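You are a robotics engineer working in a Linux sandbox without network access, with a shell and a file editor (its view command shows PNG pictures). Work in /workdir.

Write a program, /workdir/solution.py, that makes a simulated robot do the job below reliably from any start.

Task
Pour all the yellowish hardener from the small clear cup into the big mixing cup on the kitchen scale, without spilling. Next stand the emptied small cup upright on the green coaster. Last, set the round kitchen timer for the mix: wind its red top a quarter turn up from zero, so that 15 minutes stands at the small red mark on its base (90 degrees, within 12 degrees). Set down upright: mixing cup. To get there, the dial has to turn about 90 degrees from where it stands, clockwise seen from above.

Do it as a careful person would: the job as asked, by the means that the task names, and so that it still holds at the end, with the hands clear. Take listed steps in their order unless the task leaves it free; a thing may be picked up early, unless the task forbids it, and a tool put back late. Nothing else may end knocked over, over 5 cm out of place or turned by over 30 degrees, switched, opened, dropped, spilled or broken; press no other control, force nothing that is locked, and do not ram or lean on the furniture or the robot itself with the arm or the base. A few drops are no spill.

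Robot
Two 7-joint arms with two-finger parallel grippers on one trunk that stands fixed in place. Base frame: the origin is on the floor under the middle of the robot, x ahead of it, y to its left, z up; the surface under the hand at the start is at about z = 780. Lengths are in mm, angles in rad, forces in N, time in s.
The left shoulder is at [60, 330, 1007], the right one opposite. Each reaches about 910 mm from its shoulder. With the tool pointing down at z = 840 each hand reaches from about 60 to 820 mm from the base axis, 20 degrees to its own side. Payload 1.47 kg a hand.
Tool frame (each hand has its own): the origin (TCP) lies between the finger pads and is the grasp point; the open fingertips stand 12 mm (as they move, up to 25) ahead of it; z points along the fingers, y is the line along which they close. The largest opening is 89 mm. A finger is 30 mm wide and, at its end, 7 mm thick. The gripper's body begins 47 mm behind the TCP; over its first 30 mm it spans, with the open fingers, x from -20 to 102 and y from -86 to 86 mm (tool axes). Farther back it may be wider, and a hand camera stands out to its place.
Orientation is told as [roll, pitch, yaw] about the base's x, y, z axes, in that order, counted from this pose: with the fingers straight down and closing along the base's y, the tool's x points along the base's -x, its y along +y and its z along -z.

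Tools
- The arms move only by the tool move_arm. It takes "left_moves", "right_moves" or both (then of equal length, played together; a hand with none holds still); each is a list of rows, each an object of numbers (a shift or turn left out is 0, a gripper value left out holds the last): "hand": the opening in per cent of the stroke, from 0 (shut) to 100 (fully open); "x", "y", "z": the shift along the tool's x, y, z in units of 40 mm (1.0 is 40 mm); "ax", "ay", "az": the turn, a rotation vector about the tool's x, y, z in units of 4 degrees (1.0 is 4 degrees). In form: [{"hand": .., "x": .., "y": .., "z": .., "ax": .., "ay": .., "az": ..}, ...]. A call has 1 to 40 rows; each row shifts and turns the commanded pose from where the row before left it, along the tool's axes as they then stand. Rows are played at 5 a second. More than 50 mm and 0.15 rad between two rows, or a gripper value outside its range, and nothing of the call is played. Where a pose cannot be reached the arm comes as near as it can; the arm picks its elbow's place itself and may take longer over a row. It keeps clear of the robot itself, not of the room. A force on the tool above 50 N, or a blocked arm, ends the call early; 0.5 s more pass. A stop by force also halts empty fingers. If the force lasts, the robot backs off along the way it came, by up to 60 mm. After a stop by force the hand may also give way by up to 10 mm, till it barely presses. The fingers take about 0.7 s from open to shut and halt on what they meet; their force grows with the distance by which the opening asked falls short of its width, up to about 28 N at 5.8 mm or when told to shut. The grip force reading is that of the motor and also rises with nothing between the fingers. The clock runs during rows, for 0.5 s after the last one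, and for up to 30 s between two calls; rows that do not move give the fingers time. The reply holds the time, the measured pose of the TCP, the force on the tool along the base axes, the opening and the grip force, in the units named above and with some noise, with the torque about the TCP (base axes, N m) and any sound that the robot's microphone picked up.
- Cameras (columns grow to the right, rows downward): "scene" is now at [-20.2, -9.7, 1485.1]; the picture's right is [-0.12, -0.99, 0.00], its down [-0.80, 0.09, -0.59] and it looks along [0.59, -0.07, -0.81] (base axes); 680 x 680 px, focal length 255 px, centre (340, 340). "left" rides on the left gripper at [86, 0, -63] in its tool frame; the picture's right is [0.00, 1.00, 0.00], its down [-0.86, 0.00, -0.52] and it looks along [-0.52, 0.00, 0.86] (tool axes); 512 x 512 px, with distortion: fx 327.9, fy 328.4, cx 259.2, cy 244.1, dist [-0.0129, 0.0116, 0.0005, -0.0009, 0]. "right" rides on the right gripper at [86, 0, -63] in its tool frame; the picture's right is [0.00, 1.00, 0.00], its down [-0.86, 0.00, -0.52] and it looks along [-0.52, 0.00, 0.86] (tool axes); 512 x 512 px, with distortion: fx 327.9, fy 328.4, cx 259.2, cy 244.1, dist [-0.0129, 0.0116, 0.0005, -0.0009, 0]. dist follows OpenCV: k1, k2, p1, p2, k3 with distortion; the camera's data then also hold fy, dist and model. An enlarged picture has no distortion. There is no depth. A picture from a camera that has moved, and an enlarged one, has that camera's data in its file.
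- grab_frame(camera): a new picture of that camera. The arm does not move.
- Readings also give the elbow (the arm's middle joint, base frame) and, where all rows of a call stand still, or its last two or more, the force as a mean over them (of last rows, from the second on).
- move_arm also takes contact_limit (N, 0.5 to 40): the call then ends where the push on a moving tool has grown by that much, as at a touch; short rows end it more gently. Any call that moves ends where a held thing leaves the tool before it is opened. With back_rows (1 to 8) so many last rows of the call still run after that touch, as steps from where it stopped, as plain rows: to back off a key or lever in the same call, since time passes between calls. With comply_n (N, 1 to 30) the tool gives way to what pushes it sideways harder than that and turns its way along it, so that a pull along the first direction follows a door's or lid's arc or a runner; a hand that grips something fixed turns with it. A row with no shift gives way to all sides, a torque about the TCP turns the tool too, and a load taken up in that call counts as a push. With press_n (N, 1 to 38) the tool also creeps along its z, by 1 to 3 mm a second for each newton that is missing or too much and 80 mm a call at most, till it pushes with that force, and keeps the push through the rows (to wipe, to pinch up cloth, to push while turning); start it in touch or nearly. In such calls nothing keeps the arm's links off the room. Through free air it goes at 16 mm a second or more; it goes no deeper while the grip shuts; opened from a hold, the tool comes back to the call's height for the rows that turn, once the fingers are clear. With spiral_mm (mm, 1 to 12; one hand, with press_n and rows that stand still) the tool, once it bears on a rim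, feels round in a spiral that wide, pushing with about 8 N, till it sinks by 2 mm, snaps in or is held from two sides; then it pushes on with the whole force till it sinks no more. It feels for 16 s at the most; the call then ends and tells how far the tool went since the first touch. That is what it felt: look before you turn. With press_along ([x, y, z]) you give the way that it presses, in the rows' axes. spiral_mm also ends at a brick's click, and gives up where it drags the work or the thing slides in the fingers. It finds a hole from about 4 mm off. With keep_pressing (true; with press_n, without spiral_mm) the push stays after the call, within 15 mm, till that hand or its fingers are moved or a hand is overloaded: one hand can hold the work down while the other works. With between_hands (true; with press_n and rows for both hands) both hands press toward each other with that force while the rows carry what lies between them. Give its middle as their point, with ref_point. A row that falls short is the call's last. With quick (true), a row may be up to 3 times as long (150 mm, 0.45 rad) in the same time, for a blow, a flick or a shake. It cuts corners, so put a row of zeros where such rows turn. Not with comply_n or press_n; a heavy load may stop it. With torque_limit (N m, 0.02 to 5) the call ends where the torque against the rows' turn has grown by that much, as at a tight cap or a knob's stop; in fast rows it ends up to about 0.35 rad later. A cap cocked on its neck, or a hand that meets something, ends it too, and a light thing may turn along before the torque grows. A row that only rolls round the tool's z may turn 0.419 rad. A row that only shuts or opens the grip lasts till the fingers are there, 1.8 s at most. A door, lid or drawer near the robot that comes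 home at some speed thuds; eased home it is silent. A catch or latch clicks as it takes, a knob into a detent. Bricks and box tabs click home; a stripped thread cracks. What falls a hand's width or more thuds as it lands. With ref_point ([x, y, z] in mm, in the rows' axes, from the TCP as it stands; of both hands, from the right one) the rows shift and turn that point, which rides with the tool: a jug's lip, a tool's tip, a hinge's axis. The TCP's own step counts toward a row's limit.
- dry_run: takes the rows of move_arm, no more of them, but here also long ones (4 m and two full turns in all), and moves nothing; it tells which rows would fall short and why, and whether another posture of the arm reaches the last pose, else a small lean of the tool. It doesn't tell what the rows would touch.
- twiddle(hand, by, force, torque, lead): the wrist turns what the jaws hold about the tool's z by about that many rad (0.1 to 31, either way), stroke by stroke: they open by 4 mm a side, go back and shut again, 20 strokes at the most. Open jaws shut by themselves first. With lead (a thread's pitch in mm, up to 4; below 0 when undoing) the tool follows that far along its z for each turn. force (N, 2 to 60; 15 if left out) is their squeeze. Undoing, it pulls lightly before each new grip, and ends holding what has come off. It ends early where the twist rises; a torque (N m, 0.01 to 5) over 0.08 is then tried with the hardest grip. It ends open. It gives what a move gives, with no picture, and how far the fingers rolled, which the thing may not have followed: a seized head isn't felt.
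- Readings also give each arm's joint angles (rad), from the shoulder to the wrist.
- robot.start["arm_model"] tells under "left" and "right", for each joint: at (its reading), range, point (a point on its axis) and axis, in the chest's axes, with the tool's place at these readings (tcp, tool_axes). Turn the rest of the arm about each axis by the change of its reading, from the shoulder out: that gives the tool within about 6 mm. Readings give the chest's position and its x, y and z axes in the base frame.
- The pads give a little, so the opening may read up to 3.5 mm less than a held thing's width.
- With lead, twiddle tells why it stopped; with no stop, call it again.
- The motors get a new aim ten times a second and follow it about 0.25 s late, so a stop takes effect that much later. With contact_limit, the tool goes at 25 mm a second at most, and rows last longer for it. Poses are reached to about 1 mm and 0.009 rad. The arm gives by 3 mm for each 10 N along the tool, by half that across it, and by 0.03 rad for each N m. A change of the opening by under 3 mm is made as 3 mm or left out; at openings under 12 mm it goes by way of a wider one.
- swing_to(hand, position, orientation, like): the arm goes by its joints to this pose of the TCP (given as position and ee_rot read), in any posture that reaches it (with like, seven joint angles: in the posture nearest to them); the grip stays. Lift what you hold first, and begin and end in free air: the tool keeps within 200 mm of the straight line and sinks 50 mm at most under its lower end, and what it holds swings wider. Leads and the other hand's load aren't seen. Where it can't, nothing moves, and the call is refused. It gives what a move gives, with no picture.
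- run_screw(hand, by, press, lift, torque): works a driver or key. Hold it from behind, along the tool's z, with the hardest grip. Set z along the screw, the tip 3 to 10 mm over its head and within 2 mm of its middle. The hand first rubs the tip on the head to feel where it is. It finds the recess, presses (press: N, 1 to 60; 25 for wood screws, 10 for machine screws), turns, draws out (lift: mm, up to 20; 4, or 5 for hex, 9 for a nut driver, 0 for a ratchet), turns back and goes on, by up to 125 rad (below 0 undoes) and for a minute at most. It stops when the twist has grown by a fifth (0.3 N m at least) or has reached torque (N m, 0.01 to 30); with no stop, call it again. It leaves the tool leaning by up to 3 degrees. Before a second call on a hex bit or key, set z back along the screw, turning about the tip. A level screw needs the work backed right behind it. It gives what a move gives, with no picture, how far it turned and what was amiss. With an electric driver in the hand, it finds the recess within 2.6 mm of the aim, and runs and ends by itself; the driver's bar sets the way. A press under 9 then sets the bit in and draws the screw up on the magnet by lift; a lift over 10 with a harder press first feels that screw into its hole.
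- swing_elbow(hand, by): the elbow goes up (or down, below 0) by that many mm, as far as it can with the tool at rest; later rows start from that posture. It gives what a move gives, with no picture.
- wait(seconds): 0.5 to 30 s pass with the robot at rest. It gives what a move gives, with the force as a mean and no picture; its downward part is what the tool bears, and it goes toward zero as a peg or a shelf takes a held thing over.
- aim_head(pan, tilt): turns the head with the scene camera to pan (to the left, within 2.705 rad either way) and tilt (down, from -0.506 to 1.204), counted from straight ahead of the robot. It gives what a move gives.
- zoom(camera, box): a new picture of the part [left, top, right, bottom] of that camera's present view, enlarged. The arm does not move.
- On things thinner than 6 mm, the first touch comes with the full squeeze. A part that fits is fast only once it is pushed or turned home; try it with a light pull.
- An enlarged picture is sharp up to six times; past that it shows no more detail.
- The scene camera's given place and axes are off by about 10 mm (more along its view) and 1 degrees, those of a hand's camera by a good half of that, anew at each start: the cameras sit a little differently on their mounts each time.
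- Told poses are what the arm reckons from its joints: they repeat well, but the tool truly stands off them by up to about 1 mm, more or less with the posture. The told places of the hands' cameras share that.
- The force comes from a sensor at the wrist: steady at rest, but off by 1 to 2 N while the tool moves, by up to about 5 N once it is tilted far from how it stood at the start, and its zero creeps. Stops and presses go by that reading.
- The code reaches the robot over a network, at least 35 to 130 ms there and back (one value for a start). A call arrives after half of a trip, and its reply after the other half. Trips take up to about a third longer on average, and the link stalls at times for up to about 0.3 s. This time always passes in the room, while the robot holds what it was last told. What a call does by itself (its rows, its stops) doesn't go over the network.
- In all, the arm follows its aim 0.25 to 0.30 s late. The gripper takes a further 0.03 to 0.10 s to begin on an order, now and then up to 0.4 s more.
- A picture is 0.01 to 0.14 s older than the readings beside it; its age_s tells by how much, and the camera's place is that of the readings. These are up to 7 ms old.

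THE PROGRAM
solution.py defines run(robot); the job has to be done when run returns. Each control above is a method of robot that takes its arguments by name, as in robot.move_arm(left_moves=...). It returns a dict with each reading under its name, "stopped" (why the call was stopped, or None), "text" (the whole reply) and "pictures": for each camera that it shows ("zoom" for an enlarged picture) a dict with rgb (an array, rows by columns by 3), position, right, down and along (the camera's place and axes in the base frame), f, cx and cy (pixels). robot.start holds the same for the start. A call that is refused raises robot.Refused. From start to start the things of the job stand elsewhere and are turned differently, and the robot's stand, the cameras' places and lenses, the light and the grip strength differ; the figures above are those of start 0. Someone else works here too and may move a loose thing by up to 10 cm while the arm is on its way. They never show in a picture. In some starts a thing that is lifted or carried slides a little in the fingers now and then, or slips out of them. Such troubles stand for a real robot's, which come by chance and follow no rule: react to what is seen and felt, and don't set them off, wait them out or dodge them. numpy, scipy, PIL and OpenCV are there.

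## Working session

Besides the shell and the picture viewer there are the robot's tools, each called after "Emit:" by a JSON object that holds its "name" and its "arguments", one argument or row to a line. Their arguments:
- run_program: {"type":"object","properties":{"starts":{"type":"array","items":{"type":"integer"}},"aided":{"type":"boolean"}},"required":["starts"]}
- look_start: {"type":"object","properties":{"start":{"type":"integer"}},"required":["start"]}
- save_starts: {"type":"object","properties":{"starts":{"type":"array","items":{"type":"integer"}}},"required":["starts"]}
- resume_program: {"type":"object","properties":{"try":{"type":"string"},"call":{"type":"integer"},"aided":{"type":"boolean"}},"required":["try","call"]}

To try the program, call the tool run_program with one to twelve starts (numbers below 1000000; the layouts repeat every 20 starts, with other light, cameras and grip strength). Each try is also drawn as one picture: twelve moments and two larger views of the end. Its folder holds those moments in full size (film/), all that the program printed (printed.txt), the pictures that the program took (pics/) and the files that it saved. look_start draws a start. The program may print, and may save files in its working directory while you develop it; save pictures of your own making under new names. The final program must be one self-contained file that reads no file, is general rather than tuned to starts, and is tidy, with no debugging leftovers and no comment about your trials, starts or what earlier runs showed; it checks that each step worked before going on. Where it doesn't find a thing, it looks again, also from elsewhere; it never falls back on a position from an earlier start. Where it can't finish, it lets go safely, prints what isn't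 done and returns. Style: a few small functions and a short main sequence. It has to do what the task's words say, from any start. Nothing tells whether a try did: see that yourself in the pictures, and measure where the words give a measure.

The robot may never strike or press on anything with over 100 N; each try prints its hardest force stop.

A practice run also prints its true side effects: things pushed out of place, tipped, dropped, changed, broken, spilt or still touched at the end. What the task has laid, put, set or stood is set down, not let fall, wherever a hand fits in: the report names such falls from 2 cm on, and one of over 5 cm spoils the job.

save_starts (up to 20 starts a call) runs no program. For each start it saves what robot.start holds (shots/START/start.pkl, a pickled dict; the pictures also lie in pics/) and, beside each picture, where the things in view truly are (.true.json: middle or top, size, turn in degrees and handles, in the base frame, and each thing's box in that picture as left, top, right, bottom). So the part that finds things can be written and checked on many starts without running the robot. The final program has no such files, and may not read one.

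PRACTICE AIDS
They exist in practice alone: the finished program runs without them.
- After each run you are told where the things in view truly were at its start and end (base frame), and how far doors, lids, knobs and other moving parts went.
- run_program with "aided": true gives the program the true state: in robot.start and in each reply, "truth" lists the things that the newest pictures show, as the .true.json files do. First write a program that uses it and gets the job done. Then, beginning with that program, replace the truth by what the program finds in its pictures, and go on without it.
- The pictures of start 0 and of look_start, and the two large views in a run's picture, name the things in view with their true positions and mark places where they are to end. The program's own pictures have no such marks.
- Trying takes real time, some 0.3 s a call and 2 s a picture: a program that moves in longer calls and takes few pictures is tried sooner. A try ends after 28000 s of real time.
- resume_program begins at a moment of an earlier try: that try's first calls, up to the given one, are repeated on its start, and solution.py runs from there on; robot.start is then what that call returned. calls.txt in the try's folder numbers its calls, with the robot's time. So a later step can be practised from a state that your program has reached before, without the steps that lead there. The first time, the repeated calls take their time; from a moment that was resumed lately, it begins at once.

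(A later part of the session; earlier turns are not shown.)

View /workdir/dev/proof_043.png

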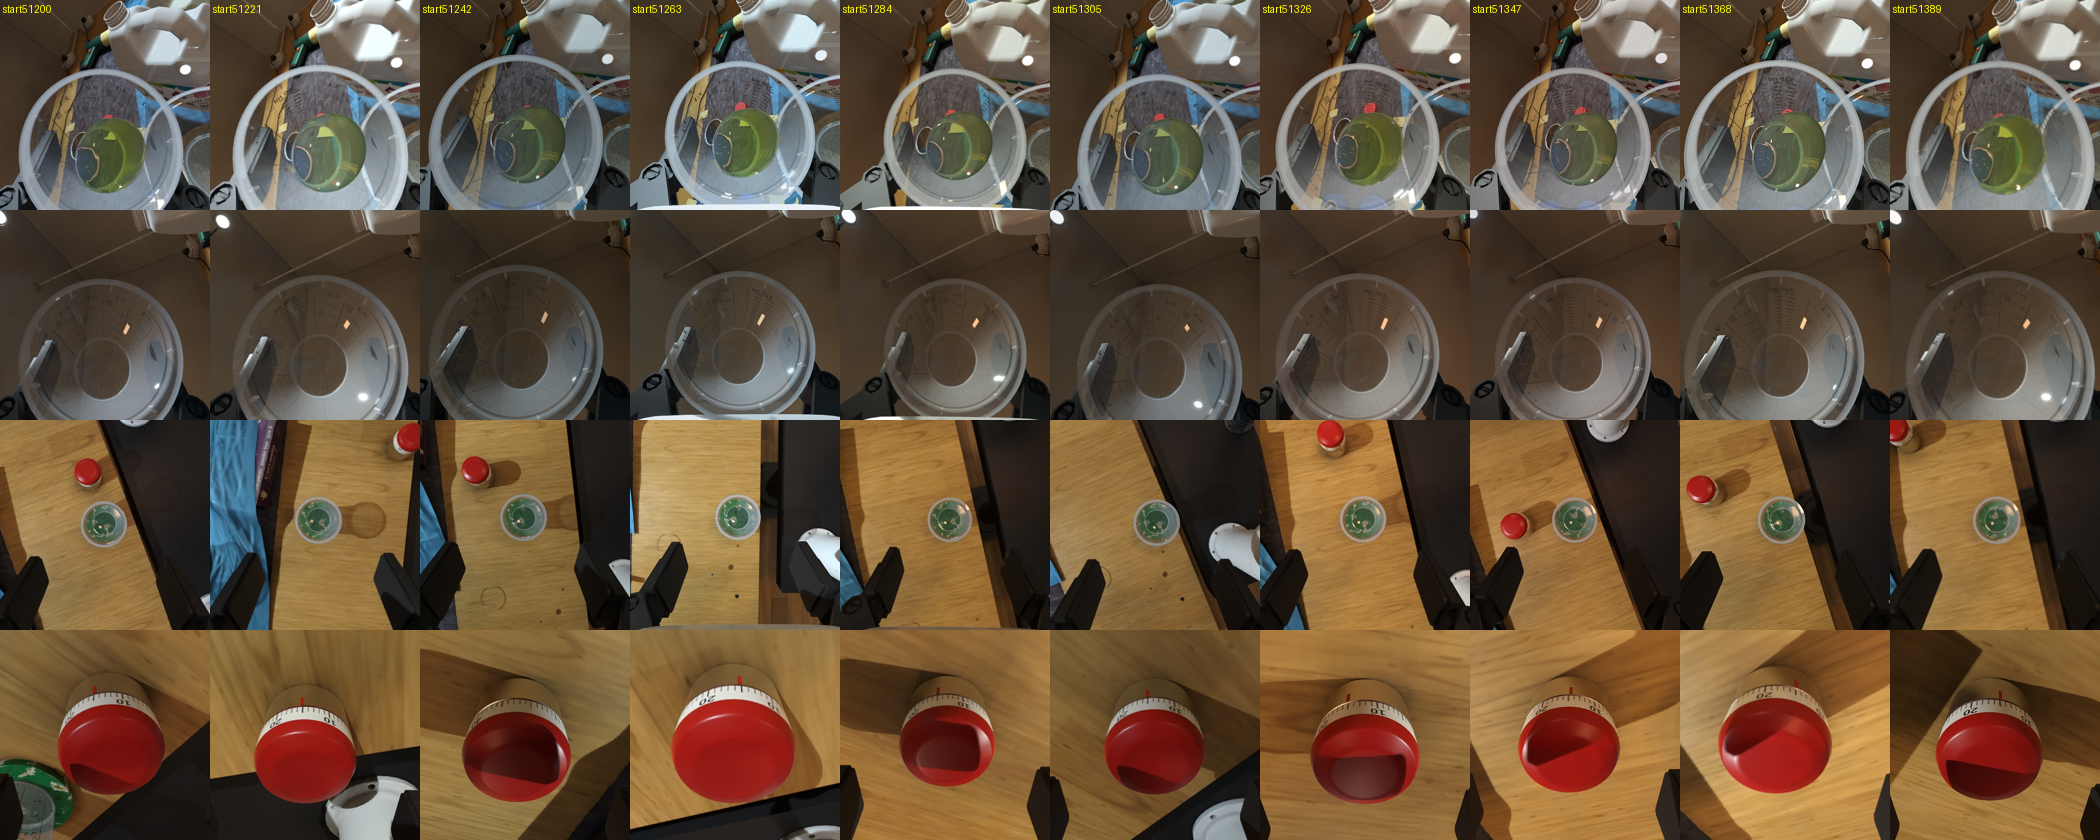

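View /workdir/dev/proof_044.png

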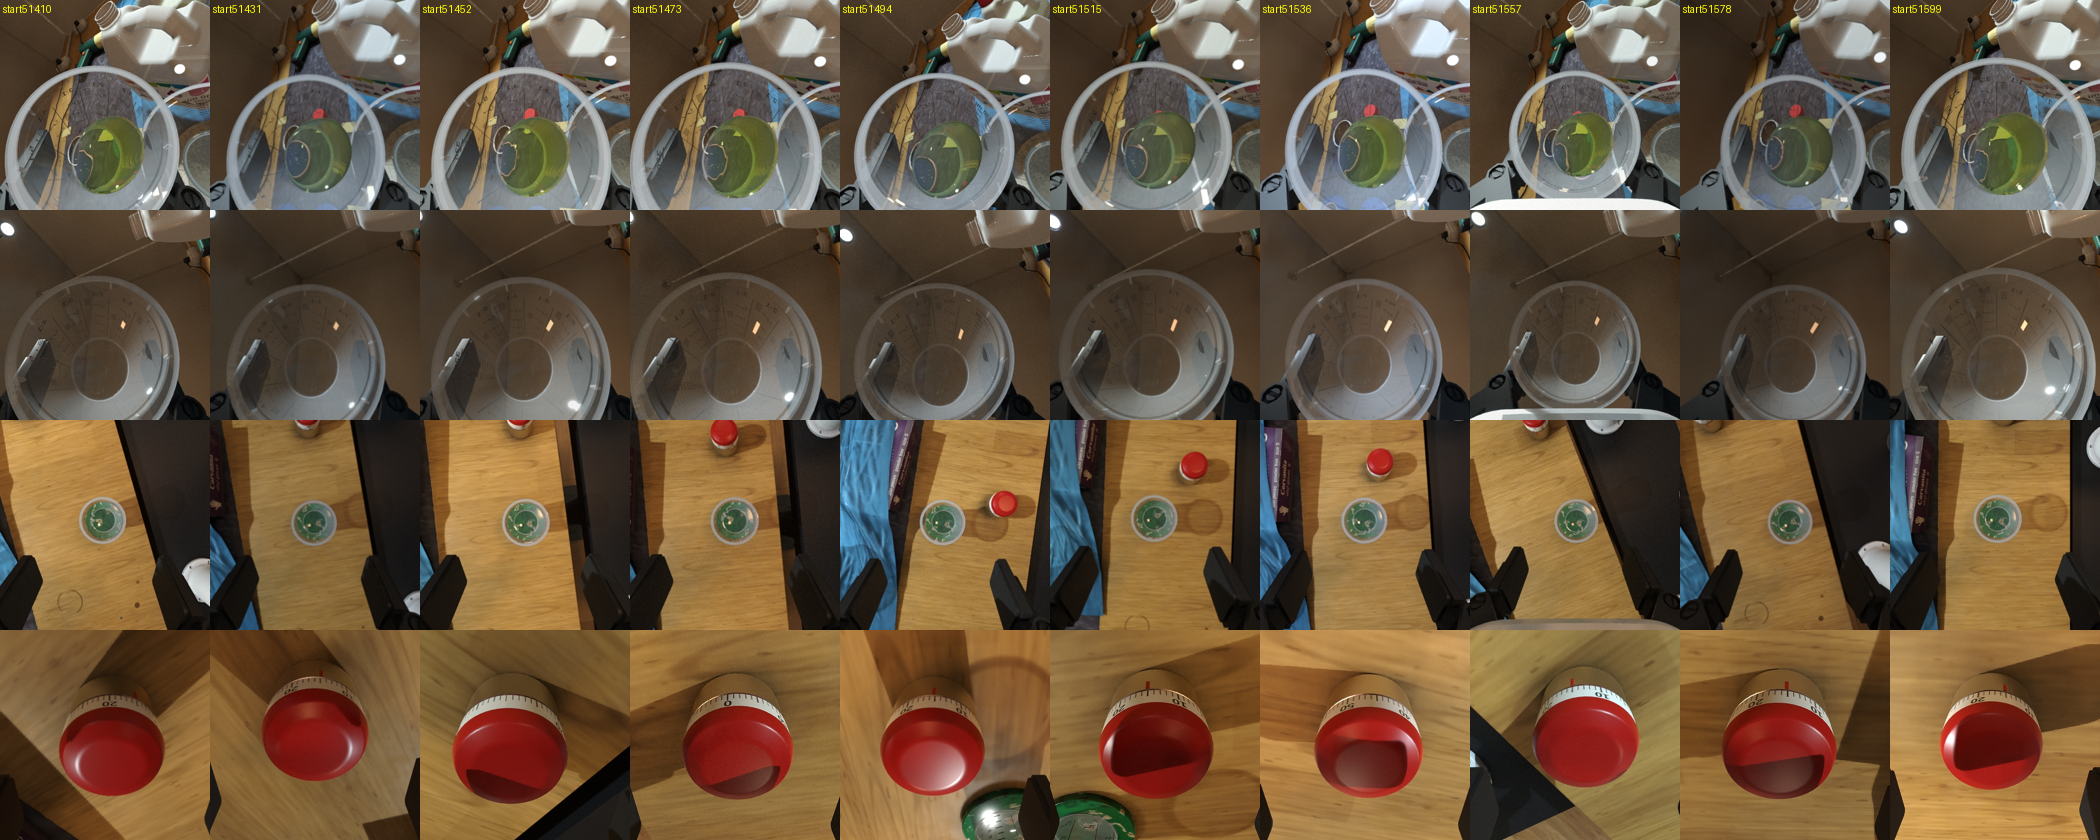

